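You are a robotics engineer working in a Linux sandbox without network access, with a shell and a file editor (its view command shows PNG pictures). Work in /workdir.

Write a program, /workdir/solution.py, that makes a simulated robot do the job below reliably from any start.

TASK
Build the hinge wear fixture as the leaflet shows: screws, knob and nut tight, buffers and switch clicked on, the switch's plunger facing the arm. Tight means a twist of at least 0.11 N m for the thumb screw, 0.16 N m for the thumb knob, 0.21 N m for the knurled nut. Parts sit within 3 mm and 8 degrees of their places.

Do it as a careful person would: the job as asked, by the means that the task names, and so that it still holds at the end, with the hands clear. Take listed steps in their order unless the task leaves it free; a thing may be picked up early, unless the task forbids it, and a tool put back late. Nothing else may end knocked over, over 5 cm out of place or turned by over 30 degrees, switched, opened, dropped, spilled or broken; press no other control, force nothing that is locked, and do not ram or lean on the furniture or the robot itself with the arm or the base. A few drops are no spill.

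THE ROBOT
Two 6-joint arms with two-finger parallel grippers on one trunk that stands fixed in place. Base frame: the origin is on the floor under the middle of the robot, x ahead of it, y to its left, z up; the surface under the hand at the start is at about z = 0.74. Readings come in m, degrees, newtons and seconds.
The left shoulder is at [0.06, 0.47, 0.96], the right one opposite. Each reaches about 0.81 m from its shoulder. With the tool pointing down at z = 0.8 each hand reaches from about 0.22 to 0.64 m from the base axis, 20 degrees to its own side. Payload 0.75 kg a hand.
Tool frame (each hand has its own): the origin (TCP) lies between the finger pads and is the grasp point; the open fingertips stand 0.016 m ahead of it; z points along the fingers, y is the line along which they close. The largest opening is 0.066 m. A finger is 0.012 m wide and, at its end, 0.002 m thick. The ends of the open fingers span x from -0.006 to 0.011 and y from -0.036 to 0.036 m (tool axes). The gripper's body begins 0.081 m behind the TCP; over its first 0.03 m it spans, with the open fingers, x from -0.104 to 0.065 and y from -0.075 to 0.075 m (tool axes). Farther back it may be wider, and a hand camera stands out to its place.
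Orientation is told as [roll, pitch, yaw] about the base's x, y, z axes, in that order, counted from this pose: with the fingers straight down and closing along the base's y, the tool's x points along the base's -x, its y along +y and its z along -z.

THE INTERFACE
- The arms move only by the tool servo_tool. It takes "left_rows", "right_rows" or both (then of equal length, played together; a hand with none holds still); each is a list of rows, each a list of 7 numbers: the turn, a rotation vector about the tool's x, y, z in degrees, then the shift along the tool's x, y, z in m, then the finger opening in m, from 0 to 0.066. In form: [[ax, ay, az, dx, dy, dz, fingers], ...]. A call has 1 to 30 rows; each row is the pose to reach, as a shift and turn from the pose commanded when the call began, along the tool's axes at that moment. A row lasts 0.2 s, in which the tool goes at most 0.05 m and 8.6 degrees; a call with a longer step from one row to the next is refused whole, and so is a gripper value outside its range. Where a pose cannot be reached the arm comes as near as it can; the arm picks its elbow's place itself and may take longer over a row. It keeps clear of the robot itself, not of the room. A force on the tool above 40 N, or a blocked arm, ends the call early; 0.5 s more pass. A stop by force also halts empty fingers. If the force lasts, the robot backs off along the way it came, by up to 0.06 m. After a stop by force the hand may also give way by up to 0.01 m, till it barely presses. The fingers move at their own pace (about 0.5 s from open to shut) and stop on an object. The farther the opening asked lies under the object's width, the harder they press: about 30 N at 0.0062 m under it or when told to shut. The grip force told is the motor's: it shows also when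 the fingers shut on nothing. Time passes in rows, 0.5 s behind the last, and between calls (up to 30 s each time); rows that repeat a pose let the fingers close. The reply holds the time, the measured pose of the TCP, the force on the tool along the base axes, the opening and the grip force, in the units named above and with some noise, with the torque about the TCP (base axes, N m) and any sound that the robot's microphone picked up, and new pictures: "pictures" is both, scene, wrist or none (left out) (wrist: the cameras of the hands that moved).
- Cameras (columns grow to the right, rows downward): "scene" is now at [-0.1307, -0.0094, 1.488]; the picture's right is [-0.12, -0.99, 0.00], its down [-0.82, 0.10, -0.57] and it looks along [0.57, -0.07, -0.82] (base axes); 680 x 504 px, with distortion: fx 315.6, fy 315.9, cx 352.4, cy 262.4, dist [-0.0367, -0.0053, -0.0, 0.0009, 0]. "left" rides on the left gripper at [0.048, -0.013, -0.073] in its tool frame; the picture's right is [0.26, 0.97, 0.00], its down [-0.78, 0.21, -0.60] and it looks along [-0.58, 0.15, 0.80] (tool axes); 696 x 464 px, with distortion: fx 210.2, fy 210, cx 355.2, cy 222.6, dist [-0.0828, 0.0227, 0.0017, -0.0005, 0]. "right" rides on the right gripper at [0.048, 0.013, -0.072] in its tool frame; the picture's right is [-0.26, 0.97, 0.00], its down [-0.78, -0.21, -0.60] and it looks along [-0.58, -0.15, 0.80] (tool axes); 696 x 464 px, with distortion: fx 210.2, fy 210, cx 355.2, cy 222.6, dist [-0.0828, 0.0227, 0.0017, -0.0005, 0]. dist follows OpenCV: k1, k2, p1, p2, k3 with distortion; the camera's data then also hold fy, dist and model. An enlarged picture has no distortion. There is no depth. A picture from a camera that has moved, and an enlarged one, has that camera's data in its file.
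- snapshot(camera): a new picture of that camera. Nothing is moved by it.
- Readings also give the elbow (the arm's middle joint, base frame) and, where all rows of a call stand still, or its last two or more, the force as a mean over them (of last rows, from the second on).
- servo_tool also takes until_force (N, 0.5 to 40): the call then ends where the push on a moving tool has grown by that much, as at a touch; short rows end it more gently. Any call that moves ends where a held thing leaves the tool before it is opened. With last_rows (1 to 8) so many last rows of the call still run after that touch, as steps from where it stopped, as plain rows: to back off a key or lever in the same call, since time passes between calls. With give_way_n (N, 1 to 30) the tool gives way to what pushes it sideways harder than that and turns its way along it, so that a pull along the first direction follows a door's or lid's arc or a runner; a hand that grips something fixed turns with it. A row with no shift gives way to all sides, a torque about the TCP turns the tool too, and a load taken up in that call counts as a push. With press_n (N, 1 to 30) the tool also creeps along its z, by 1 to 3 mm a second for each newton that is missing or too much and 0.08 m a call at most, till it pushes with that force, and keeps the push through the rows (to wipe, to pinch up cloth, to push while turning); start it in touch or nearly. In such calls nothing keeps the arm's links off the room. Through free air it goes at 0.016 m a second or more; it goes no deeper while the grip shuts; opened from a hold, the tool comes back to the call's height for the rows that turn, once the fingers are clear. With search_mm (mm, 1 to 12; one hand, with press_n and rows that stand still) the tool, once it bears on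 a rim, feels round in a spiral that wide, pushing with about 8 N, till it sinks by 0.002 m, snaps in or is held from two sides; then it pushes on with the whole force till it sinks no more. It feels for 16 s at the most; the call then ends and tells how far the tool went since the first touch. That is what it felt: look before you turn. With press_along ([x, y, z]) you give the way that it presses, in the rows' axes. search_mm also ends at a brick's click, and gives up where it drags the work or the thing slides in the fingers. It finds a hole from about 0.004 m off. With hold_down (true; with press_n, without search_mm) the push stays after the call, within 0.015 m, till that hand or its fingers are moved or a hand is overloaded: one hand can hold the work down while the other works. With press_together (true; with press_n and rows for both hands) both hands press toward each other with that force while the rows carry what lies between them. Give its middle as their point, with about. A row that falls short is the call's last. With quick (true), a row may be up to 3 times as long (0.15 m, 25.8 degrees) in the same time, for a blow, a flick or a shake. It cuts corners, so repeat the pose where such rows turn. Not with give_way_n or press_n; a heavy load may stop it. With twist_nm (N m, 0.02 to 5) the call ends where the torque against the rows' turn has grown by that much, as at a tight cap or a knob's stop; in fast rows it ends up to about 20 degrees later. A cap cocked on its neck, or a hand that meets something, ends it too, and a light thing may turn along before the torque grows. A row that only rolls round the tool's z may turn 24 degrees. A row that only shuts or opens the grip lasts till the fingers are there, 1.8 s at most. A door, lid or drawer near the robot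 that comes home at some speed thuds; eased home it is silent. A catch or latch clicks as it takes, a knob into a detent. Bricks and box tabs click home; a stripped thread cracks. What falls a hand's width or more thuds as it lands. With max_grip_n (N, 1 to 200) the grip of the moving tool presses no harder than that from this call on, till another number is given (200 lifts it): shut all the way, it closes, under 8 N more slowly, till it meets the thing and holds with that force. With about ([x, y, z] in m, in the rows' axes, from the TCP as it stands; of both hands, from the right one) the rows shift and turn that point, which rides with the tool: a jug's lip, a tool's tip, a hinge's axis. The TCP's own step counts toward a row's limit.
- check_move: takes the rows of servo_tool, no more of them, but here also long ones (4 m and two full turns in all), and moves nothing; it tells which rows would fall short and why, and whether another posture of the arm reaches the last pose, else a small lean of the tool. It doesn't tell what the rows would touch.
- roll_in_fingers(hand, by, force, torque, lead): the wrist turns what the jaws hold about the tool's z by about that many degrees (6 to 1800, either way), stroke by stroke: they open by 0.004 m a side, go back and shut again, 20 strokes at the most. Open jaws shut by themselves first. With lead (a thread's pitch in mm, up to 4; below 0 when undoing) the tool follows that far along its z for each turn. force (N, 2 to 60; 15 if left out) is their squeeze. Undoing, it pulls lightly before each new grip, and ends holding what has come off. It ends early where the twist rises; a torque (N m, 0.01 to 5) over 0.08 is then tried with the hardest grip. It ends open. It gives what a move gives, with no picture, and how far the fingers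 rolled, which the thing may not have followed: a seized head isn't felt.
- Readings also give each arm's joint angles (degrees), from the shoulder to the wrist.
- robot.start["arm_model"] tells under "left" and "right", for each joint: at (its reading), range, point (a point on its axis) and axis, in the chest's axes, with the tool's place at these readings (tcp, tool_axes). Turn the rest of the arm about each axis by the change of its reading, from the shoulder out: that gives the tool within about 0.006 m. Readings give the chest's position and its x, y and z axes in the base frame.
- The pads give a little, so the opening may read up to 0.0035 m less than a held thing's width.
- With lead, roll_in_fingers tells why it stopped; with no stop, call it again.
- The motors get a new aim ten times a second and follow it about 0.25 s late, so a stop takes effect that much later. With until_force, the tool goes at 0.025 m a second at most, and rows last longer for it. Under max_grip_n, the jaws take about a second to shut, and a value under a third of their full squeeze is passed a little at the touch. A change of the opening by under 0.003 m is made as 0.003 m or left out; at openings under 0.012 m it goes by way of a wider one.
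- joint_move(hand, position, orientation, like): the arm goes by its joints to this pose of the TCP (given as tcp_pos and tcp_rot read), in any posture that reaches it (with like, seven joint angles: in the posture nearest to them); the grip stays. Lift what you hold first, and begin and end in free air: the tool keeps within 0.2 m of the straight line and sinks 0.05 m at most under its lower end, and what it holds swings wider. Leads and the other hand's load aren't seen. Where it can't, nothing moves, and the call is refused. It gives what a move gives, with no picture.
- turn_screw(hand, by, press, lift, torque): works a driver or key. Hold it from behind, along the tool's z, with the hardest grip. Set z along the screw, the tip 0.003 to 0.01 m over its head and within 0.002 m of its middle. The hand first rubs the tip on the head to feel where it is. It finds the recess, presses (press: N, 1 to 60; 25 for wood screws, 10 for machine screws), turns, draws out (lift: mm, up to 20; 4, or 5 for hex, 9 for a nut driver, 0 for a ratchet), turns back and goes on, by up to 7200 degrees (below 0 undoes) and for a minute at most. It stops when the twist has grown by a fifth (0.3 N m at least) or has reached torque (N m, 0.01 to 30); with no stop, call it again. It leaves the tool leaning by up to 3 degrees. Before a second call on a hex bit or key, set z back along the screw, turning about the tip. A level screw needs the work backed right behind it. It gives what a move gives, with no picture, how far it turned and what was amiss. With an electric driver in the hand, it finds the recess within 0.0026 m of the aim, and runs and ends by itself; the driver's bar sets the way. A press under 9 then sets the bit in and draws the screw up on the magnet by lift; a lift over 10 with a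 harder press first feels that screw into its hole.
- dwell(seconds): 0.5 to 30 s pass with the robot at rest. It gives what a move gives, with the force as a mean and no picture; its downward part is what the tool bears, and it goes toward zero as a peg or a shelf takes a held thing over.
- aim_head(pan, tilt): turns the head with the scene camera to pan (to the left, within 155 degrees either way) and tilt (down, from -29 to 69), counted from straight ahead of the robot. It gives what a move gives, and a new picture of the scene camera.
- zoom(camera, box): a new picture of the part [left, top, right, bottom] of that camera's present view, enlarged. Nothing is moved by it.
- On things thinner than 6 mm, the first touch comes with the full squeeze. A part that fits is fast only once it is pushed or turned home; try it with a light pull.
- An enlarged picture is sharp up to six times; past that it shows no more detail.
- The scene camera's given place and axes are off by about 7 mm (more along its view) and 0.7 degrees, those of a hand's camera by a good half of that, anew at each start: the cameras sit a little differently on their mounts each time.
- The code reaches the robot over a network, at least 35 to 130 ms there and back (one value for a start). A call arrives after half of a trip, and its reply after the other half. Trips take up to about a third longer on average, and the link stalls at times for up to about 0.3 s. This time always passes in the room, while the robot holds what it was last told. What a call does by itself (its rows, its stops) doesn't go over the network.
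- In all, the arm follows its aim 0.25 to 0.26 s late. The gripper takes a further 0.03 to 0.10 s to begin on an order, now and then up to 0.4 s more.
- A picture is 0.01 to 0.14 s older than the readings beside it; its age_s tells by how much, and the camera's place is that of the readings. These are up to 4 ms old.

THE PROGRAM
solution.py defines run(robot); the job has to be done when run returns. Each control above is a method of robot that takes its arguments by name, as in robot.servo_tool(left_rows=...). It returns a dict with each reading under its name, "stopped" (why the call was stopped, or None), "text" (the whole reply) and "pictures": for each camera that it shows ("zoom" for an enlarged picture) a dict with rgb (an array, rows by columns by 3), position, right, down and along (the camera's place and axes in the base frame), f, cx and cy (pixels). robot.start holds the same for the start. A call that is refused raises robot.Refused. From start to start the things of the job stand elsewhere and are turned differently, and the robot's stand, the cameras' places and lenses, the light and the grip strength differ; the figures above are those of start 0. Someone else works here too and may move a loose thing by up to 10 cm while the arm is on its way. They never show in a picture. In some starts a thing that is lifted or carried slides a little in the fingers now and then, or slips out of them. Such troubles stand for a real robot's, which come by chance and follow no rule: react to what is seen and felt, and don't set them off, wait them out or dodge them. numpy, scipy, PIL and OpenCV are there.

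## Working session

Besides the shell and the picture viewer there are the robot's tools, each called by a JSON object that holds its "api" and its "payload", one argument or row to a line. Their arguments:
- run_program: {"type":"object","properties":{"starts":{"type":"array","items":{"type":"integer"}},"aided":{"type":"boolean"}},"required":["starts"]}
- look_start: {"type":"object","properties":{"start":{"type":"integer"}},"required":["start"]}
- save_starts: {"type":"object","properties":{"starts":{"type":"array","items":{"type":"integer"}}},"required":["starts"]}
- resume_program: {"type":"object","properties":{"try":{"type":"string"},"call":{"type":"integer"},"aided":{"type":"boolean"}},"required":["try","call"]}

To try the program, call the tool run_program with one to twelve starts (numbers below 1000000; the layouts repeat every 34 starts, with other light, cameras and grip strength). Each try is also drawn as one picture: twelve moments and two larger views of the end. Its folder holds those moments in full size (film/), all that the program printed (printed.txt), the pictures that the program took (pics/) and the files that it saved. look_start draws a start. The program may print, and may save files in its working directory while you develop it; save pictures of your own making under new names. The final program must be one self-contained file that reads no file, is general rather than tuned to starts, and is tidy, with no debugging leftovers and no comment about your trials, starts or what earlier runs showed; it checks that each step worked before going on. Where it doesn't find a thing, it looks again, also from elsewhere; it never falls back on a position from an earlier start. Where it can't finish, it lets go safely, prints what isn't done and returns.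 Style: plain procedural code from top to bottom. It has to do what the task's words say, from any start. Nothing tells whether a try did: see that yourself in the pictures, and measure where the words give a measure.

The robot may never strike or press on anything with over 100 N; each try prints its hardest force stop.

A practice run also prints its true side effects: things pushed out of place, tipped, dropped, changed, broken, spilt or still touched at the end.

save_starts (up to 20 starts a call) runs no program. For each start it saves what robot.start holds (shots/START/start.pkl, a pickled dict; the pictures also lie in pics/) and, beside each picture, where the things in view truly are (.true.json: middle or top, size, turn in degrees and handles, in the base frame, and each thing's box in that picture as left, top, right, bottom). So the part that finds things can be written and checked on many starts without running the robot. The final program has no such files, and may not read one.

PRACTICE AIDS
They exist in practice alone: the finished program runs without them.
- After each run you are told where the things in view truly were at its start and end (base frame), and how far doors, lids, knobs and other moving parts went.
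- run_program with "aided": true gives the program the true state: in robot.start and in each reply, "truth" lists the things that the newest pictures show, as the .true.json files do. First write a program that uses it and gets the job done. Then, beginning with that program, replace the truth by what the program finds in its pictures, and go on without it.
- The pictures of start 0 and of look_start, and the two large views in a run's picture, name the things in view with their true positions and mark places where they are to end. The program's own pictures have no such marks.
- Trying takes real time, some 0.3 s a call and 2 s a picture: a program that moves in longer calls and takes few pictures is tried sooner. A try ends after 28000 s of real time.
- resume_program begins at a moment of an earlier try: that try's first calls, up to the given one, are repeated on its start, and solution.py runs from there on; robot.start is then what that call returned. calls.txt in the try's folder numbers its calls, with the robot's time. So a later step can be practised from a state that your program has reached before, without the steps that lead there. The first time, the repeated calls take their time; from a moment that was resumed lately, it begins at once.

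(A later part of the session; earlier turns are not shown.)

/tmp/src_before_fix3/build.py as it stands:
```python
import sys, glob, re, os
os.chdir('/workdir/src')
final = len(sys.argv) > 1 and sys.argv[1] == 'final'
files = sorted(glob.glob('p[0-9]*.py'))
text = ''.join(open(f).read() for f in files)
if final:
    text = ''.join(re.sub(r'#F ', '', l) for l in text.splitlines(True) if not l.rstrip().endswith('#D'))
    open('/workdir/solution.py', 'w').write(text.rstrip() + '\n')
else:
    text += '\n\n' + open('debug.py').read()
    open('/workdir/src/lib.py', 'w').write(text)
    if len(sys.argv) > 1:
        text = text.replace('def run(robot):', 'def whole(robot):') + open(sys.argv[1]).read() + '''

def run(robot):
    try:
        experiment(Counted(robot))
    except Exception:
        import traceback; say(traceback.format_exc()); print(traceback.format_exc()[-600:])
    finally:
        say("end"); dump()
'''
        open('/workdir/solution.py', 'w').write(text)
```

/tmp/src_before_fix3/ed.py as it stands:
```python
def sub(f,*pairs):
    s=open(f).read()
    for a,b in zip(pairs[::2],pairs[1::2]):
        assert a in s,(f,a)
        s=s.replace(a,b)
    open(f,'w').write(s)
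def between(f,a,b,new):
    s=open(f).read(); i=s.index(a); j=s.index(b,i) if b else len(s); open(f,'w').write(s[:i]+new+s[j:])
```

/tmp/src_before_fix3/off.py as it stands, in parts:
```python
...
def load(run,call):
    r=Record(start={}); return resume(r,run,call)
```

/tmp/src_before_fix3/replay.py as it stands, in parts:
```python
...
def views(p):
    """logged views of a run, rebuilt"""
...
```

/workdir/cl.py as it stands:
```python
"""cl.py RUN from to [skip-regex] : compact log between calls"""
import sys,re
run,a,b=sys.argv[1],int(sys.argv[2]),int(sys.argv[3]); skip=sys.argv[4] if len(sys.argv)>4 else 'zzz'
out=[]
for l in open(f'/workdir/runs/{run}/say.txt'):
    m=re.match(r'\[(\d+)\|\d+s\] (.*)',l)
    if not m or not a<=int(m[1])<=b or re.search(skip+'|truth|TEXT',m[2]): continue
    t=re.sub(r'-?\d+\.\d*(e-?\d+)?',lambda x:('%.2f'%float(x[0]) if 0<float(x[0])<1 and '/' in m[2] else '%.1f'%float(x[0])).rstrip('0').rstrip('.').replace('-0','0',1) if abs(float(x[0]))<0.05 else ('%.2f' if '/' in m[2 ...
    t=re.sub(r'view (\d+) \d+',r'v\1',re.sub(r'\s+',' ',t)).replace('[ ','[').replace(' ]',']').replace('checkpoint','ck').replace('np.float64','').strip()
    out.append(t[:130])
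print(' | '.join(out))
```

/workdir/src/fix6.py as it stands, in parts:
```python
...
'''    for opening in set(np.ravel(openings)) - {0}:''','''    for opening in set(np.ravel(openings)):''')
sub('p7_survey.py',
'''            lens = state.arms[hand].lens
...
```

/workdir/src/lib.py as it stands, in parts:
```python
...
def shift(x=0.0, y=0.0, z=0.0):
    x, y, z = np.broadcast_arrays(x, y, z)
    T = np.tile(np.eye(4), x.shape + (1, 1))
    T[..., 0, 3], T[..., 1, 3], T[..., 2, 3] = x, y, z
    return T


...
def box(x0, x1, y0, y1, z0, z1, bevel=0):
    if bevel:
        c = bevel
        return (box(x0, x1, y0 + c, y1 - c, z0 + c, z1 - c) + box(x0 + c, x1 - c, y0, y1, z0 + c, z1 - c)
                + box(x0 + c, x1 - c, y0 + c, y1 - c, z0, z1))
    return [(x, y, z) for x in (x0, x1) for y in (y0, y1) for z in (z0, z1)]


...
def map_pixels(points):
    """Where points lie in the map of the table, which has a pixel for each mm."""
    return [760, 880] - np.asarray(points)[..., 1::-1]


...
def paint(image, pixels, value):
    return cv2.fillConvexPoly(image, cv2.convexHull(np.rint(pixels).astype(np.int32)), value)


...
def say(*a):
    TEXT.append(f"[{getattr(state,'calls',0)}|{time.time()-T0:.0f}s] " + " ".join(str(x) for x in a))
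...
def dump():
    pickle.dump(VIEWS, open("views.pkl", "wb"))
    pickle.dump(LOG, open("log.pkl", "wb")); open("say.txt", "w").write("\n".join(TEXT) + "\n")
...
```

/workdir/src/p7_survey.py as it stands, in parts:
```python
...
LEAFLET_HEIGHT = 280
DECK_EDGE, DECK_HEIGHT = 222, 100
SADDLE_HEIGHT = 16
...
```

```bash
cd /workdir/src; python - <<'E'
from ed import *
sub('p7_survey.py','DECK_EDGE, DECK_HEIGHT = 222, 100','DECK_EDGE, DECK_HEIGHT = 208, 62')
E
python build.py x12.py; cat > t.py <<'E'
from off import *
import glob
for f in glob.glob('/workdir/dev/lay*.pkl'):
    Ts,spare,sur=pickle.load(open(f,'rb')); sur[sur==100]=0; paint(sur, map_pixels(box(0, DECK_EDGE, -760, 760, 0, 0)), DECK_HEIGHT)
    if f.endswith('lay9.pkl'): Ts['bush']=shift(491,280,0)
    pickle.dump((Ts,spare,sur),open(f,'wb'))
E
python t.py; python dry.py 15 9; python - <<'E'
import json,glob
for n in range(20):
    d=json.load(open(glob.glob(f'/workdir/shots/{n}/pics/*scene.true.json')[0])); d=d if isinstance(d,list) else d.get('things',d)
    d=[t for t in d if t['centre'][2]<0.8 and t['centre'][2]>0.73 and t['centre'][0]<0.75]
    t=min(d,key=lambda t:t['centre'][0]); print(n,t['name'],t['centre'][:2],end=' | ')
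E
```

```text
15 from [-90. 449. -53.] 105.0 to [-90. 400. -30.] 0.4
    pull right 0 -90.0 | pull left 0 -90.0 | second screw left [493. 307.88 9.5 ] 30 30 [ 3.92 0.56 11.55] 9
9 from [-90. 505. -54.] 199.4 to [-90. 410. -50.] 0.0
    door arm left [600. 445. 0.] 30 30 [1.14 0.56 8.97] | sleeve left [500. 140. 0.] 0 0 [0. 0. 8.01] | pull right 0 -90.0 | pull left 10 -90.0 | TROUBLE there is no way to take the second buffer to its place 9
0 thumb screw [0.301, 0.249] | 1 thrust bearing [0.345, 0.247] | 2 thumb screw [0.303, 0.471] | 3 thumb screw [0.291, 0.401] | 4 thumb screw [0.334, 0.383] | 5 thumb screw [0.308, 0.023] | 6 thumb screw [0.335, 0.161] | 7 spacer sleeve [0.288, 0.454] | 8 flanged bush [0.356, 0.27] | 9 thumb screw [0.319, 0.417] | 10 thumb screw [0.351, 0.427] | 11 thumb knob [0.357, 0.252] | 12 thrust bearing [0.309, 0.373] | 13 thumb screw [0.386, 0.187] | 14 thumb screw [0.28, 0.17] | 15 thumb screw [0.233, 0.195] | 16 spacer sleeve [0.312, 0.383] | 17 top washer [0.326, 0.408] | 18 thrust bearing [0.324, 0.241] | 19 thumb screw [0.345, 0.066] | 
```

{"api": "run_program", "payload": {
  "starts": [4,12,15,3,8,16,19,9],
  "aided": true
}}

```text
start 4: the program ran to its end; ended at 2426 s after 1301 calls; force stops 0; side effects: none; picture: runs/038_start4/film.png
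truly, at the start (base frame, m): hinge fixture middle [0.56, 0.063, 0.775], turned 90.0 degrees; pin bracket middle [0.712, 0.268, 0.782], turned -105.0 degrees; thrust washer middle [0.417, 0.484, 0.758], turned -89.0 degrees; thrust bearing middle [0.605, 0.53, 0.747], turned 20.0 degrees; door arm middle [0.426, 0.127, 0.772], turned -80.0 degrees; flanged bush middle [0.607, 0.286, 0.749], turned -48.0 degrees; spacer sleeve middle [0.452, 0.567, 0.75], turned -79.0 degrees; top washer middle [0.418, 0.424, 0.758], turned -89.0 degrees; black load disc middle [0.536, -0.441, 0.746], turned -170.0 degrees; silver load disc middle [0.403, -0.198, 0.746], turned 45.0 degrees; gold load disc middle [0.441, -0.12, 0.746], turned -108.0 degrees; thumb screw middle [0.561, 0.478, 0.749], turned 131.0 degrees; thumb screw middle [0.334, 0.383, 0.749], turned 59.0 degrees; thumb knob middle [0.546, 0.343, 0.748], turned -47.0 degrees; knurled nut middle [0.404, -0.047, 0.748], turned 88.0 degrees; count switch middle [0.341, 0.031, 0.753], turned -43.0 degrees
truly, at the end (base frame, m): hinge fixture middle [0.405, 0.064, 0.775], turned 93.0 degrees; pin bracket middle [0.41, -0.032, 0.822], turned 93.0 degrees; thrust washer middle [0.409, -0.011, 0.787], turned 153.0 degrees; thrust bearing middle [0.409, -0.011, 0.796], turned -7.0 degrees; door arm middle [0.405, 0.073, 0.836], turned 93.0 degrees; flanged bush middle [0.409, -0.011, 0.814], turned -155.0 degrees; spacer sleeve middle [0.408, -0.01, 0.833], turned 165.0 degrees; top washer middle [0.408, -0.01, 0.845], turned 78.0 degrees; black load disc middle [0.401, 0.148, 0.821], turned 169.0 degrees; silver load disc middle [0.401, 0.148, 0.833], turned -10.0 degrees; gold load disc middle [0.401, 0.148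, 0.845], turned 137.0 degrees; thumb screw middle [0.431, -0.058, 0.787], turned -172.0 degrees; thumb screw middle [0.391, -0.06, 0.787], turned 149.0 degrees; thumb knob middle [0.409, -0.01, 0.856], turned -93.0 degrees; knurled nut middle [0.401, 0.148, 0.859], turned -11.0 degrees; count switch middle [0.357, 0.082, 0.8], turned 93.0 degrees
Setback: the bracket is not where it was

start 12: the program ran to its end; ended at 2401 s after 1308 calls; force stops 0; side effects: none; picture: runs/038_start12/film.png
truly, at the start (base frame, m): hinge fixture middle [0.575, 0.071, 0.775], turned 80.0 degrees; pin bracket middle [0.535, 0.302, 0.782], turned -88.0 degrees; thrust washer middle [0.37, 0.445, 0.758], turned -90.0 degrees; thrust bearing middle [0.309, 0.373, 0.747], turned 150.0 degrees; door arm middle [0.394, 0.018, 0.772], turned -110.0 degrees; flanged bush middle [0.641, 0.336, 0.749], turned 107.0 degrees; spacer sleeve middle [0.477, 0.374, 0.75], turned 72.0 degrees; top washer middle [0.37, 0.385, 0.758], turned -90.0 degrees; black load disc middle [0.435, -0.187, 0.746], turned 119.0 degrees; silver load disc middle [0.539, -0.171, 0.746], turned 119.0 degrees; gold load disc middle [0.641, -0.147, 0.746], turned -60.0 degrees; thumb screw middle [0.467, 0.298, 0.749], turned -116.0 degrees; thumb screw middle [0.415, 0.487, 0.749], turned -29.0 degrees; thumb knob middle [0.483, 0.505, 0.748], turned -11.0 degrees; knurled nut middle [0.597, -0.401, 0.748], turned 156.0 degrees; count switch middle [0.563, -0.46, 0.753], turned 175.0 degrees
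truly, at the end (base frame, m): hinge fixture middle [0.396, 0.031, 0.775], turned 90.0 degrees; pin bracket middle [0.396, -0.067, 0.822], turned 91.0 degrees; thrust washer middle [0.396, -0.044, 0.787], turned 167.0 degrees; thrust bearing middle [0.396, -0.045, 0.796], turned 11.0 degrees; door arm middle [0.396, 0.039, 0.836], turned 91.0 degrees; flanged bush middle [0.396, -0.045, 0.814], turned 23.0 degrees; spacer sleeve middle [0.395, -0.045, 0.833], turned -62.0 degrees; top washer middle [0.395, -0.045, 0.845], turned 2.0 degrees; black load disc middle [0.395, 0.113, 0.821], turned 60.0 degrees; silver load disc middle [0.395, 0.114, 0.833], turned 60.0 degrees; gold load disc middle [0.394, 0.114, 0.845], turned 31.0 degrees; thumb screw middle [0.417, -0.092, 0.787], turned -51.0 degrees; thumb screw middle [0.377, -0.093, 0.787], turned 147.0 degrees; thumb knob middle [0.396, -0.045, 0.856], turned 93.0 degrees; knurled nut middle [0.395, 0.114, 0.859], turned 128.0 degrees; count switch middle [0.348, 0.05, 0.8], turned 90.0 degrees
Setback: stopped in row 4 (left hand): the held thing left the tool; the commanded pose is now the measured one

start 15: the program ran to its end; ended at 1112 s after 562 calls; force stops 0; side effects: none; picture: runs/038_start15/film.png
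truly, at the start (base frame, m): hinge fixture middle [0.455, -0.05, 0.775], turned -90.0 degrees; pin bracket middle [0.481, 0.181, 0.782], turned -161.0 degrees; thrust washer middle [0.307, 0.35, 0.758], turned -94.0 degrees; thrust bearing middle [0.364, 0.212, 0.755], turned 83.0 degrees; door arm middle [0.268, 0.013, 0.772], turned -83.0 degrees; flanged bush middle [0.387, 0.47, 0.749], turned 94.0 degrees; spacer sleeve middle [0.579, 0.159, 0.75], turned 48.0 degrees; top washer middle [0.303, 0.29, 0.758], turned -94.0 degrees; black load disc middle [0.411, -0.32, 0.746], turned 96.0 degrees; silver load disc middle [0.417, -0.603, 0.746], turned -166.0 degrees; gold load disc middle [0.673, -0.398, 0.746], turned 67.0 degrees; thumb screw middle [0.489, 0.322, 0.749], turned -98.0 degrees; thumb screw middle [0.233, 0.195, 0.749], turned 30.0 degrees; thumb knob middle [0.56, 0.301, 0.748], turned -24.0 degrees; knurled nut middle [0.339, -0.506, 0.748], turned -76.0 degrees; count switch middle [0.299, -0.302, 0.753], turned -102.0 degrees
truly, at the end (base frame, m): hinge fixture middle [0.409, -0.033, 0.775], turned -93.0 degrees; pin bracket middle [0.414, 0.064, 0.822], turned -93.0 degrees; thrust washer middle [0.413, 0.042, 0.787], turned -87.0 degrees; thrust bearing middle [0.413, 0.042, 0.796], turned -93.0 degrees; door arm middle [0.256, -0.075, 0.772], turned -83.0 degrees; flanged bush middle [0.387, 0.47, 0.749], turned 94.0 degrees; spacer sleeve middle [0.579, 0.159, 0.75], turned 48.0 degrees; top washer middle [0.302, 0.292, 0.758], turned -94.0 degrees; black load disc middle [0.411, -0.32, 0.746], turned 96.0 degrees; silver load disc middle [0.417, -0.603, 0.746], turned -166.0 degrees; gold load disc middle [0.673, -0.398,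 0.746], turned 67.0 degrees; thumb screw middle [0.395, 0.091, 0.787], turned 21.0 degrees; thumb screw middle [0.435, 0.089, 0.787], turned 37.0 degrees; thumb knob middle [0.56, 0.301, 0.748], turned -24.0 degrees; knurled nut middle [0.339, -0.506, 0.748], turned -76.0 degrees; count switch middle [0.299, -0.302, 0.753], turned -102.0 degrees
Setback: the door arm is not where it was
Setback: there is no way to take the door arm to its place
Setback: there is no way to take the door arm to its place
Setback: there is no way to take the door arm to its place
Not done: door arm, bush, sleeve, top washer, knob, black disc, silver disc, gold disc, nut, switch, first buffer, second buffer

start 3: the program ran to its end; ended at 2224 s after 1282 calls; force stops 0; side effects: none; picture: runs/038_start3/film.png
truly, at the start (base frame, m): hinge fixture middle [0.505, -0.05, 0.775], turned -90.0 degrees; pin bracket middle [0.571, 0.281, 0.782], turned -108.0 degrees; thrust washer middle [0.398, 0.396, 0.758], turned -84.0 degrees; thrust bearing middle [0.37, 0.133, 0.747], turned -116.0 degrees; door arm middle [0.346, -0.032, 0.772], turned -95.0 degrees; flanged bush middle [0.462, 0.211, 0.757], turned 135.0 degrees; spacer sleeve middle [0.33, 0.261, 0.75], turned 84.0 degrees; top washer middle [0.404, 0.336, 0.758], turned -84.0 degrees; black load disc middle [0.45, -0.49, 0.746], turned 99.0 degrees; silver load disc middle [0.625, -0.305, 0.746], turned -96.0 degrees; gold load disc middle [0.593, -0.543, 0.746], turned 131.0 degrees; thumb screw middle [0.291, 0.401, 0.749], turned 107.0 degrees; thumb screw middle [0.319, 0.2, 0.749], turned -175.0 degrees; thumb knob middle [0.597, 0.192, 0.748], turned 56.0 degrees; knurled nut middle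 [0.42, -0.256, 0.748], turned -74.0 degrees; count switch middle [0.528, -0.287, 0.753], turned 178.0 degrees
truly, at the end (base frame, m): hinge fixture middle [0.403, -0.034, 0.775], turned -91.0 degrees; pin bracket middle [0.406, 0.062, 0.822], turned -92.0 degrees; thrust washer middle [0.406, 0.04, 0.787], turned -114.0 degrees; thrust bearing middle [0.405, 0.041, 0.796], turned -103.0 degrees; door arm middle [0.403, -0.046, 0.836], turned -92.0 degrees; flanged bush middle [0.406, 0.039, 0.814], turned -115.0 degrees; spacer sleeve middle [0.405, 0.04, 0.833], turned -159.0 degrees; top washer middle [0.406, 0.04, 0.845], turned -131.0 degrees; black load disc middle [0.401, -0.121, 0.821], turned 36.0 degrees; silver load disc middle [0.401, -0.121, 0.833], turned 111.0 degrees; gold load disc middle [0.401, -0.122, 0.845], turned -83.0 degrees; thumb screw middle [0.426, 0.088, 0.787], turned 41.0 degrees; thumb screw middle [0.386, 0.089, 0.787], turned -157.0 degrees; thumb knob middle [0.405, 0.04, 0.856], turned 0.0 degrees; knurled nut middle [0.4, -0.121, 0.859], turned -31.0 degrees; count switch middle [0.449, -0.056, 0.8], turned -91.0 degrees

start 8: the program ran to its end; ended at 3006 s after 1580 calls; force stops 0; side effects: none; picture: runs/038_start8/film.png
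truly, at the start (base frame, m): hinge fixture middle [0.622, 0.051, 0.775], turned 93.0 degrees; pin bracket middle [0.624, 0.292, 0.782], turned -2.0 degrees; thrust washer middle [0.438, 0.425, 0.758], turned -92.0 degrees; thrust bearing middle [0.402, 0.196, 0.747], turned -89.0 degrees; door arm middle [0.423, 0.059, 0.772], turned 67.0 degrees; flanged bush middle [0.356, 0.27, 0.749], turned -43.0 degrees; spacer sleeve middle [0.368, 0.382, 0.75], turned -155.0 degrees; top washer middle [0.436, 0.365, 0.758], turned -92.0 degrees; black load disc middle [0.49, -0.449, 0.746], turned 21.0 degrees; silver load disc middle [0.518, -0.201, 0.746], turned 73.0 degrees; gold load disc middle [0.675, -0.397, 0.746], turned 166.0 degrees; thumb screw middle [0.576, 0.352, 0.749], turned -40.0 degrees; thumb screw middle [0.594, 0.443, 0.749], turned -66.0 degrees; thumb knob middle [0.582, 0.554, 0.748], turned 22.0 degrees; knurled nut middle [0.545, -0.315, 0.748], turned 163.0 degrees; count switch middle [0.432, -0.086, 0.753], turned 101.0 degrees
truly, at the end (base frame, m): hinge fixture middle [0.401, 0.026, 0.775], turned 92.0 degrees; pin bracket middle [0.404, -0.071, 0.822], turned 92.0 degrees; thrust washer middle [0.403, -0.049, 0.787], turned 145.0 degrees; thrust bearing middle [0.403, -0.049, 0.796], turned -85.0 degrees; door arm middle [0.401, 0.037, 0.836], turned 92.0 degrees; flanged bush middle [0.403, -0.049, 0.814], turned -96.0 degrees; spacer sleeve middle [0.403, -0.049, 0.833], turned -64.0 degrees; top washer middle [0.403, -0.049, 0.845], turned 57.0 degrees; black load disc middle [0.398, 0.112, 0.821], turned -7.0 degrees; silver load disc middle [0.398, 0.112, 0.833], turned 16.0 degrees; gold load disc middle [0.398, 0.112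, 0.845], turned -162.0 degrees; thumb screw middle [0.385, -0.098, 0.787], turned 91.0 degrees; thumb screw middle [0.425, -0.097, 0.787], turned 1.0 degrees; thumb knob middle [0.403, -0.049, 0.856], turned -104.0 degrees; knurled nut middle [0.398, 0.112, 0.859], turned 105.0 degrees; count switch middle [0.353, 0.044, 0.8], turned 92.0 degrees
Setback: the first screw is not where it was
Setback: the bracket does not sit on its seat

start 16: the program ran to its end; ended at 2415 s after 1385 calls; force stops 0; side effects: none; picture: runs/038_start16/film.png
truly, at the start (base frame, m): hinge fixture middle [0.505, 0.05, 0.775], turned -90.0 degrees; pin bracket middle [0.6, 0.334, 0.782], turned 99.0 degrees; thrust washer middle [0.37, 0.445, 0.758], turned -90.0 degrees; thrust bearing middle [0.514, 0.538, 0.747], turned -86.0 degrees; door arm middle [0.344, 0.009, 0.772], turned -122.0 degrees; flanged bush middle [0.544, 0.248, 0.749], turned 0.0 degrees; spacer sleeve middle [0.312, 0.383, 0.75], turned 71.0 degrees; top washer middle [0.37, 0.385, 0.758], turned -90.0 degrees; black load disc middle [0.434, -0.25, 0.746], turned 36.0 degrees; silver load disc middle [0.608, -0.433, 0.746], turned 6.0 degrees; gold load disc middle [0.354, -0.161, 0.746], turned 34.0 degrees; thumb screw middle [0.407, 0.208, 0.749], turned 77.0 degrees; thumb screw middle [0.387, 0.132, 0.749], turned -80.0 degrees; thumb knob middle [0.508, 0.377, 0.748], turned 145.0 degrees; knurled nut middle [0.622, -0.026, 0.748], turned -56.0 degrees; count switch middle [0.636, -0.169, 0.753], turned -98.0 degrees
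truly, at the end (base frame, m): hinge fixture middle [0.399, 0.035, 0.775], turned -92.0 degrees; pin bracket middle [0.401, 0.131, 0.822], turned -92.0 degrees; thrust washer middle [0.401, 0.11, 0.787], turned 166.0 degrees; thrust bearing middle [0.401, 0.109, 0.796], turned -89.0 degrees; door arm middle [0.399, 0.023, 0.836], turned -92.0 degrees; flanged bush middle [0.401, 0.109, 0.814], turned 65.0 degrees; spacer sleeve middle [0.401, 0.109, 0.833], turned -71.0 degrees; top washer middle [0.401, 0.109, 0.845], turned -5.0 degrees; black load disc middle [0.396, -0.052, 0.821], turned 78.0 degrees; silver load disc middle [0.395, -0.052, 0.833], turned -27.0 degrees; gold load disc middle [0.395, -0.051, 0.845], turned 89.0 degrees; thumb screw middle [0.383, 0.158, 0.787], turned 174.0 degrees; thumb screw middle [0.423, 0.157, 0.787], turned -70.0 degrees; thumb knob middle [0.401, 0.109, 0.856], turned 145.0 degrees; knurled nut middle [0.396, -0.052, 0.859], turned -134.0 degrees; count switch middle [0.445, 0.013, 0.8], turned -92.0 degrees
Setback: stopped in row 4 (left hand): the held thing left the tool; the commanded pose is now the measured one
Setback: the second screw is not where it was

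start 19: the program ran to its end; ended at 2574 s after 1422 calls; force stops 0; side effects: none; picture: runs/038_start19/film.png
truly, at the start (base frame, m): hinge fixture middle [0.568, 0.022, 0.775], turned 102.0 degrees; pin bracket middle [0.582, 0.425, 0.782], turned 90.0 degrees; thrust washer middle [0.422, 0.434, 0.758], turned -87.0 degrees; thrust bearing middle [0.358, 0.3, 0.747], turned 172.0 degrees; door arm middle [0.421, 0.064, 0.772], turned -93.0 degrees; flanged bush middle [0.697, 0.238, 0.749], turned 1.0 degrees; spacer sleeve middle [0.497, 0.503, 0.75], turned 51.0 degrees; top washer middle [0.425, 0.374, 0.758], turned -87.0 degrees; black load disc middle [0.546, -0.295, 0.746], turned 5.0 degrees; silver load disc middle [0.427, -0.274, 0.746], turned 58.0 degrees; gold load disc middle [0.646, -0.307, 0.746], turned 142.0 degrees; thumb screw middle [0.434, 0.493, 0.749], turned 3.0 degrees; thumb screw middle [0.345, 0.066, 0.749], turned -19.0 degrees; thumb knob middle [0.551, 0.257, 0.748], turned -61.0 degrees; knurled nut middle [0.504, -0.21, 0.748], turned 135.0 degrees; count switch middle [0.411, -0.146, 0.753], turned 155.0 degrees
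truly, at the end (base frame, m): hinge fixture middle [0.442, 0.024, 0.775], turned 93.0 degrees; pin bracket middle [0.447, -0.074, 0.822], turned 93.0 degrees; thrust washer middle [0.446, -0.052, 0.787], turned 6.0 degrees; thrust bearing middle [0.445, -0.052, 0.796], turned -96.0 degrees; door arm middle [0.442, 0.033, 0.836], turned 92.0 degrees; flanged bush middle [0.445, -0.052, 0.814], turned -68.0 degrees; spacer sleeve middle [0.445, -0.052, 0.833], turned -108.0 degrees; top washer middle [0.445, -0.052, 0.845], turned 65.0 degrees; black load disc middle [0.439, 0.108, 0.821], turned -27.0 degrees; silver load disc middle [0.439, 0.108, 0.833], turned 9.0 degrees; gold load disc middle [0.439, 0.108, 0.845], turned 147.0 degrees; thumb screw middle [0.428, -0.1, 0.787], turned 110.0 degrees; thumb screw middle [0.468, -0.098, 0.787], turned -74.0 degrees; thumb knob middle [0.446, -0.052, 0.856], turned -116.0 degrees; knurled nut middle [0.439, 0.108, 0.859], turned 49.0 degrees; count switch middle [0.394, 0.041, 0.8], turned 93.0 degrees
Setback: there is no way to take the second buffer to its place

start 9: the program ran to its end; ended at 1326 s after 655 calls; force stops 0; side effects: none; picture: runs/038_start9/film.png
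truly, at the start (base frame, m): hinge fixture middle [0.505, -0.05, 0.775], turned -90.0 degrees; pin bracket middle [0.658, 0.202, 0.782], turned 139.0 degrees; thrust washer middle [0.382, 0.328, 0.758], turned -91.0 degrees; thrust bearing middle [0.534, 0.351, 0.747], turned 119.0 degrees; door arm middle [0.368, -0.079, 0.772], turned -76.0 degrees; flanged bush middle [0.491, 0.28, 0.749], turned 8.0 degrees; spacer sleeve middle [0.333, 0.098, 0.75], turned 157.0 degrees; top washer middle [0.381, 0.268, 0.758], turned -91.0 degrees; black load disc middle [0.447, -0.303, 0.746], turned -27.0 degrees; silver load disc middle [0.614, -0.282, 0.746], turned 156.0 degrees; gold load disc middle [0.438, -0.44, 0.746], turned -129.0 degrees; thumb screw middle [0.32, 0.29, 0.749], turned 174.0 degrees; thumb screw middle [0.319, 0.417, 0.749], turned -147.0 degrees; thumb knob middle [0.536, 0.191, 0.748], turned -93.0 degrees; knurled nut middle [0.345, -0.239, 0.748], turned -173.0 degrees; count switch middle [0.586, -0.397, 0.753], turned 106.0 degrees
truly, at the end (base frame, m): hinge fixture middle [0.406, -0.042, 0.775], turned -91.0 degrees; pin bracket middle [0.408, 0.054, 0.822], turned -91.0 degrees; thrust washer middle [0.408, 0.032, 0.787], turned 101.0 degrees; thrust bearing middle [0.407, 0.032, 0.796], turned 169.0 degrees; door arm middle [0.536, 0.074, 0.783], turned -138.0 degrees; flanged bush middle [0.491, 0.28, 0.749], turned 8.0 degrees; spacer sleeve middle [0.499, 0.143, 0.75], turned -82.0 degrees; top washer middle [0.381, 0.268, 0.758], turned -91.0 degrees; black load disc middle [0.447, -0.303, 0.746], turned -27.0 degrees; silver load disc middle [0.614, -0.282, 0.746], turned 156.0 degrees; gold load disc middle [0.438, -0.44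, 0.746], turned -129.0 degrees; thumb screw middle [0.389, 0.081, 0.787], turned 21.0 degrees; thumb screw middle [0.429, 0.08, 0.787], turned -20.0 degrees; thumb knob middle [0.536, 0.191, 0.748], turned -93.0 degrees; knurled nut middle [0.345, -0.239, 0.748], turned -173.0 degrees; count switch middle [0.586, -0.397, 0.753], turned 106.0 degrees
Setback: stopped in row 30 (left hand): the held thing left the tool; the commanded pose is now the measured one
Setback: there is no way to take the door arm to its place
Setback: there is no way to take the door arm to its place
Setback: there is no way to take the door arm to its place
Not done: door arm, bush, sleeve, top washer, knob, black disc, silver disc, gold disc, nut, switch, first buffer, second buffer
```

```bash
cd /workdir; python cl.py 038_start15 500 570 'settle|down' | cut -c1-1500; echo; python cl.py 038_start9 590 660 'settle|down' | cut -c1-2000; echo; grep -n "SETBACK" -B3 -A8 runs/038_start19/say.txt | cut -c1-200 | grep -v truth
```

```text
ck on bearing 520 | v79 seat fixture 0.99/334 | fixture [0 0.1 0] [0.1 0 0.1] | v80 check bearing 0.96/141 | check bearing [0.3 0.1 0 -1.1 -0.1 -0.6] | ck put bearing 525 | ck mounted bearing 525 | route door arm right final tilt 10.0 10.0 grip [90.0 0 8.0] costs [1.8 0.1 0] | v81 spot door arm 0.48/385 | SETBACK the door arm is not where it was | ck setback 530 | view 82 table; missing [] weak [] odd [] | goal [0 0 -90.0 400.0 -40.0 0] 0 now [0 0 -93.0 403.4 -35.6 0] 0 | SETBACK there is no way to take the door arm to its place | ck setback 544 | view 83 table; missing [] weak [] odd [] | goal [0 0 -90.0 400.0 -40.0 0] 0 now [0 0 -93.0 403.4 -35.6 0] 0 | SETBACK there is no way to take the door arm to its place | ck setback 553 | view 84 table; missing [] weak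 [('door arm', (1.3))] odd [] | goal [0 0 -90.0 400.0 -40.0 0] 0 now [0 0 -93.0 403.4 -35.6 0] 0 | SETBACK there is no way to take the door arm to its place | ck setback 562 | end

v87 seat fixture 0.97/388 | fixture [0.1 0.2 -0.2] [0 0.1 0] | v88 check bearing 0.97/152 | check bearing [0.5 0 -0.1 0.3 -0.1 -1.0] | ck put bearing 593 | ck mounted bearing 593 | route door arm left final tilt 20.0 20.0 grip [90.0 0 8.0] costs [0.2 0.9 0] | v89 spot door arm 0.96/442 | spot [-0.4 -0.5 1.3] [0 0 -0.1] at [620.9 359.9 33.8] 0 | v90 spot door arm 0.98/407 | spot [0 -0.2 0.1] [0 0 0] at [620.9 359.7 33.9] 0 | v91 hold door arm 0.97/229 | hold gap 33.5 turn [0.1 -0.2 0.2] shift [0.1 0.1 -0.1] | ck fetched door arm 605 | lookout 40 14 from vertical 40.0 cost 14.2 | STOPPED stopped in row 30 (left hand): the held thing left the tool; the commanded pose is now the measured one | SETBACK stopped in row 30 (left hand): the held thing left the tool; the commanded pose is now the measured one | ck setback 607 | view 92 table; missing [] weak [] odd [] | goal [0 0 -90.0 400.0 -40.0 0] 6.0 now [0 0 -91.5 406.4 -45.7 0] 6.0 | SETBACK there is no way to take the door arm to its place | ck setback 621 | view 93 table; missing [] weak [] odd [('door arm', 27, 15)] | goal [0 0 -90.0 400.0 -40.0 0] 6.0 now [0 0 -91.5 406.4 -45.7 0] 6.0 | route door arm left final tilt 35.0 20.0 grip [90.0 0 8.0] costs [6.3 2.9 0] | v94 spot door arm 0.88/417 | spot [21.3 -5.7 -4.0] [20.4 22.5 -3.7] at [536.8 71.0 44.0] 6.0 | SETBACK there is no way to take the door arm to its place | ck setback 633 | view 95 table; missing [] weak [('door arm', (1.2))] odd [('door arm', 27, 15)] | goal [0 0 -90.0 400.0 -40.0 0] 6.0 now [0 0 -91.5 406.4 -45.7 0] 6.0 | route door arm left final tilt 35.0 20.0 grip [90.0 0 8.0] costs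 [6.2 3.3 0] | v96 spot door arm 0.90/415 | spot [21.2 -5.5 -4.0] [20.3 22.4 -3.6] at [536.9 71.3 44.0] 6.0 | SETBACK there is no way to take the door arm to its place | ck setback 650 | end

964-[1326|3904s] check first buffer [ 0.21 -0.47  0.03  0.37 -0.18  0.66]
965-[1326|3904s] checkpoint mounted first buffer 1326
967:[1326|3904s] SETBACK there is no way to take the second buffer to its place
968-[1326|3904s] checkpoint setback 1326
969-[1340|3929s] view 198 table; missing [] weak [] odd []
970-[1340|3929s] goal [  0.   0.  90. 440.  30.   0.] 0.0006507413739188186 now [ -0.     0.    93.22 446.09  27.93   0.  ] 0.0826174942911034
971-[1340|3929s] route second buffer right [ 360. -160.    0.] tilt 30.0 30.0 grip [ 0.  0. 11.] costs [ 0.76  0.73 11.86]
972-[1343|3941s] view 199 1343 spot second buffer 0.88/165
973-[1343|3941s] spot [ 0.7  -0.01  0.42] [-0. -0.  0.] at [ 671.98 -221.22   11.27] 0.0
974-[1345|3943s] view 200 1345 spot second buffer 0.86/230
975-[1345|3943s] spot [ 0.09 -0.2   0.06] [ 0.  0. -0.] at [ 672.07 -221.41   11.33] 0.0
```

```bash
cd /workdir; python - <<'E'
import pickle,cv2,numpy as np
def v(run,i): return cv2.imdecode(pickle.load(open(f'/workdir/runs/{run}/views.pkl','rb'))[i],1)
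a=v('038_start15',82)[250:,400:1100]; b=v('038_start9',92)[170:660,400:1100]; c=v('038_start9',94); d=v('038_start19',198)[100:590,400:1100]
c=cv2.resize(c,(700,490))
cv2.imwrite('/tmp/m.png',np.vstack([np.hstack([a,b]),np.hstack([c,d])]))
E
grep "route" runs/038_start19/say.txt | tail -6 | cut -c1-200
```

```text
[1069|2781s] route gold disc right final tilt 40.0 40.0 grip [0. 0. 9.] costs [1.03 0.99 0.  ]
[1112|2905s] route nut right final tilt 40.0 40.0 grip [ 0.  0. 12.] costs [1.03 1.1  0.  ]
[1209|3635s] route switch right final tilt 15.0 15.0 grip [ 0.  2. 19.] costs [0.14 0.25 0.  ]
[1278|3790s] route first buffer left final tilt 0.0 0.0 grip [ 0.  0. 11.] costs [0.   0.71 0.  ]
[1340|3929s] route second buffer right [ 360. -160.    0.] tilt 30.0 30.0 grip [ 0.  0. 11.] costs [ 0.76  0.73 11.86]
[1361|3966s] route second buffer left final tilt 40.0 40.0 grip [ 0.  0. 11.] costs [1.47 2.22 0.  ]
```

View /tmp/m.png

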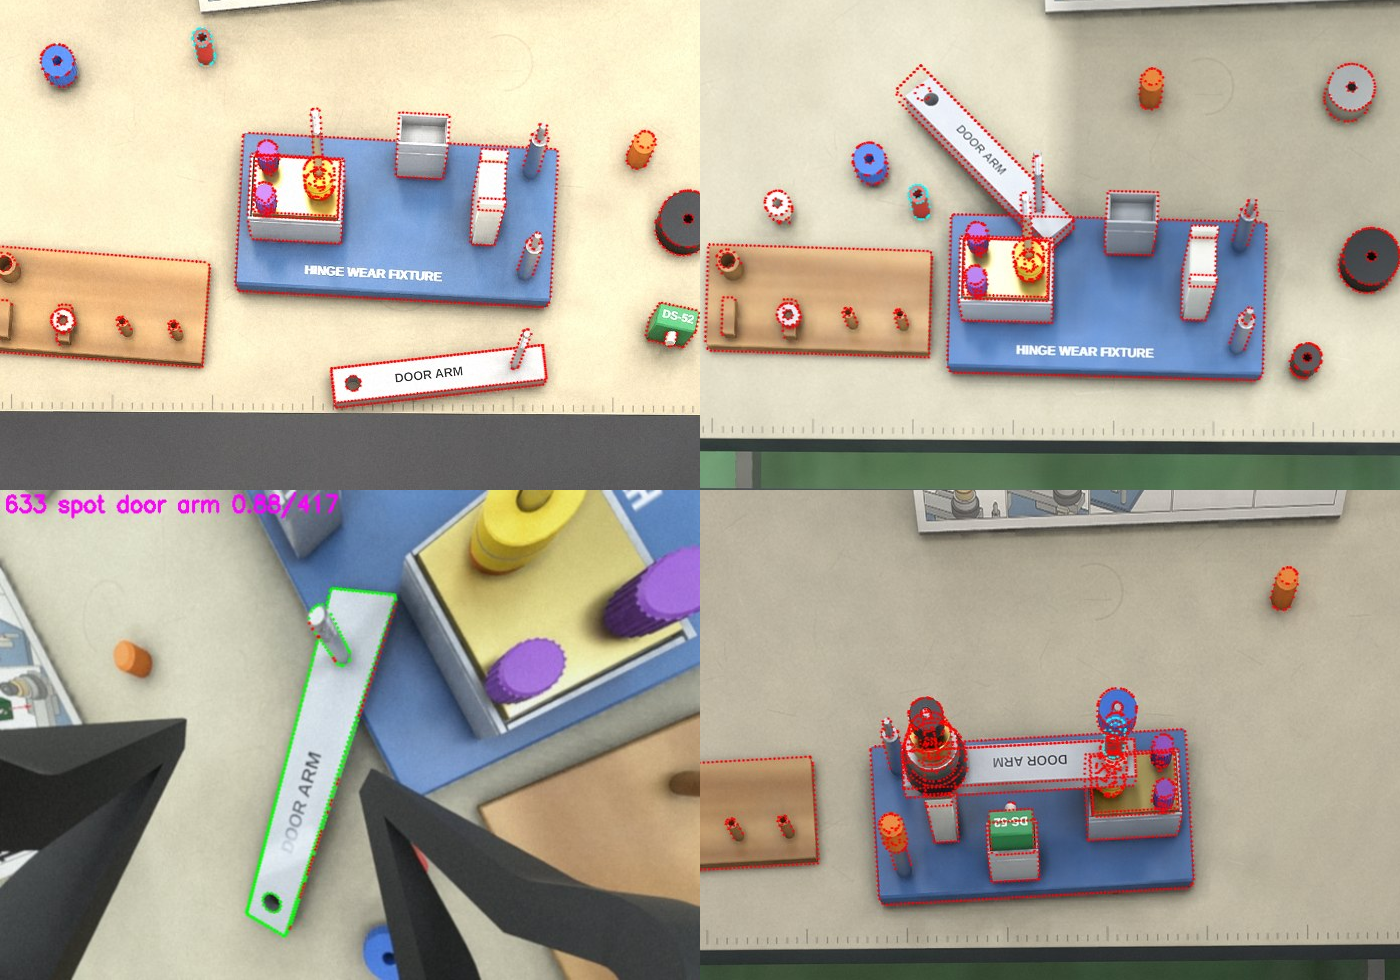

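```bash
cd /workdir; cat > odd.py <<'E'
"""odd.py RUN : oddities of all starts of a run"""
import sys,re,glob,numpy as np
for d in sorted(glob.glob(f'/workdir/runs/{sys.argv[1]}_*')):
    L=[l.rstrip() for l in open(d+'/say.txt')]; out=[]; last=0; downs=0; steps=[]; base=None
    for l in L:
        m=re.match(r'\[(\d+)\|\d+s\] (.*)',l)
        if not m: continue
        c,t=int(m[1]),m[2]; num=lambda s:[float(x) for x in re.findall(r'-?\d+\.?\d*(?:e-?\d+)?',s)]
        if t.startswith('SETBACK'): out.append(f'{c} SB '+t[8:48])
        elif t.startswith('STOPPED') and 'torque' not in t and 'left the tool' not in t: out.append(f'{c} STOP')
        elif t.startswith('checkpoint mounted'): steps.append(c-last); last=c
        elif re.match(r'view \d+ \d+ (check|hold|spot|seat fixture)',t):
            s=float(re.search(r'(\d\.\d\d)/',t)[1])
            if s<(0.5 if 'hold' in t else 0.62): out.append(f'{c} v'+re.sub(r'view (\d+) \d+',r'\1',t))
        elif 'table; missing' in t and 'missing []' not in t: out.append(f'{c} '+t.split('; ')[1][:50])
        elif t.startswith('hold gap'):
            v=num(t)
            if max(map(abs,v[1:4]))>4 or max(map(abs,v[4:7]))>4: out.append(f'{c} slip {np.round(v[1:]).astype(int).tolist()}')
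        elif t.startswith('lookout'): downs+=1
        elif t.startswith('checkpoint on'):
            if downs>1: out.append(f'{c} {downs} goes {t[14:-4]}')
            downs=0
        elif t.startswith('fixture ['):
            v=num(t)
            if np.hypot(*v[:2])>3: out.append(f'{c} fixture moved {np.round(v[:2]).tolist()}')
        elif t.startswith('press 36'): out.append(f'{c} press36')
    print(d.split('/')[-1],steps,'\n   ',' | '.join(out))
E
python odd.py 038
```

```text
038_start12 [267, 158, 150, 37, 42, 48, 70, 34, 36, 89, 40, 40, 37, 80, 56, 49, 70] 
    135 v35 seat fixture 0.55/223 | 162 SB stopped in row 4 (left hand): the held t | 424 fixture moved [2.0, 2.0] | 714 v110 hold bush 0.44/277 | 718 v111 hold bush 0.49/278
038_start15 [166, 149, 127, 35, 48] 
    71 missing ['bracket'] weak [] odd [] | 112 missing ['bracket'] weak [] odd [] | 122 missing ['bracket'] weak [] odd [] | 452 slip [0, -1, 0, -6, 0, 1] | 530 v81 spot door arm 0.48/385 | 530 SB the door arm is not where it was | 544 SB there is no way to take the door arm to  | 553 SB there is no way to take the door arm to  | 562 SB there is no way to take the door arm to 
038_start16 [266, 127, 185, 39, 46, 51, 42, 39, 30, 78, 48, 40, 31, 179, 74, 55, 50] 
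    81 SB stopped in row 4 (left hand): the held t | 132 slip [0, 20, 0, 0, 0, -1] | 145 v36 spot second screw 0.00/158 | 145 SB the second screw is not where it was | 425 v75 spot second screw 0.60/198 | 685 slip [0, 0, 0, 1, 0, 6] | 1141 4 goes nut 
038_start19 [242, 170, 190, 41, 40, 41, 74, 43, 39, 105, 42, 42, 43, 97, 69, 48, 91] 
    446 v77 spot second screw 0.56/206 | 602 v79 check second screw 0.59/152 | 1326 SB there is no way to take the second buffe
038_start3 [233, 216, 133, 45, 47, 39, 62, 38, 30, 92, 39, 44, 31, 82, 53, 48, 45] 
    482 v70 spot second screw 0.56/196 | 582 v72 check second screw 0.60/184
038_start4 [265, 139, 156, 45, 45, 37, 35, 37, 29, 117, 47, 34, 31, 102, 50, 57, 70] 
    210 v46 spot bracket 0.01/562 | 210 SB the bracket is not where it was | 697 v106 hold bush 0.47/288
038_start8 [338, 311, 153, 64, 46, 44, 96, 45, 37, 92, 34, 42, 37, 82, 49, 42, 63] 
    374 v77 spot first screw 0.09/213 | 374 SB the first screw is not where it was | 393 v80 check first screw 0.11/151 | 398 v82 check first screw 0.16/170 | 404 v84 check first screw 0.18/147 | 430 SB the bracket does not sit on its seat | 972 v164 hold bush 0.43/271
038_start9 [231, 149, 130, 38, 45] 
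    221 2 goes bracket | 414 v70 spot second screw 0.59/201 | 510 v72 check second screw 0.60/161 | 607 SB stopped in row 30 (left hand): the held  | 621 SB there is no way to take the door arm to  | 633 SB there is no way to take the door arm to  | 650 SB there is no way to take the door arm to 
```

```bash
cd /workdir; ls; ls src; wc -l src/p*.py; ls runs | tail -12
```

```text
bak
cl.py
dev
lg.py
lt.py
mont.py
odd.py
pics
runs
sb.py
shots
solution.py
src
start0
vw.py
build.py
debug.py
dry.py
ed.py
fix2.py
fix3.py
fix4.py
fix5.py
fix6.py
fx.py
j1.py
j2.py
lay.py
lib.py
off.py
p1_geom.py
p2_shapes.py
p3_fit.py
p4_arm.py
p5_calib.py
p6_plan.py
p7_survey.py
p8_handle.py
p9_job.py
replay.py
sv0.py
sv1.py
sv2.py
sv3.py
svc.py
t.py
tv.py
x0.py
x1.py
x10.py
x11.py
x12.py
x13.py
x2.py
x3.py
x4.py
x5.py
x6.py
x7.py
x8.py
x9.py
  131 src/p1_geom.py
  100 src/p2_shapes.py
  148 src/p3_fit.py
  242 src/p4_arm.py
  121 src/p5_calib.py
  231 src/p6_plan.py
  251 src/p7_survey.py
  298 src/p8_handle.py
  494 src/p9_job.py
 2016 total
037_start15
037_start17
037_start4
037_start6
038_start12
038_start15
038_start16
038_start19
038_start3
038_start4
038_start8
038_start9
```

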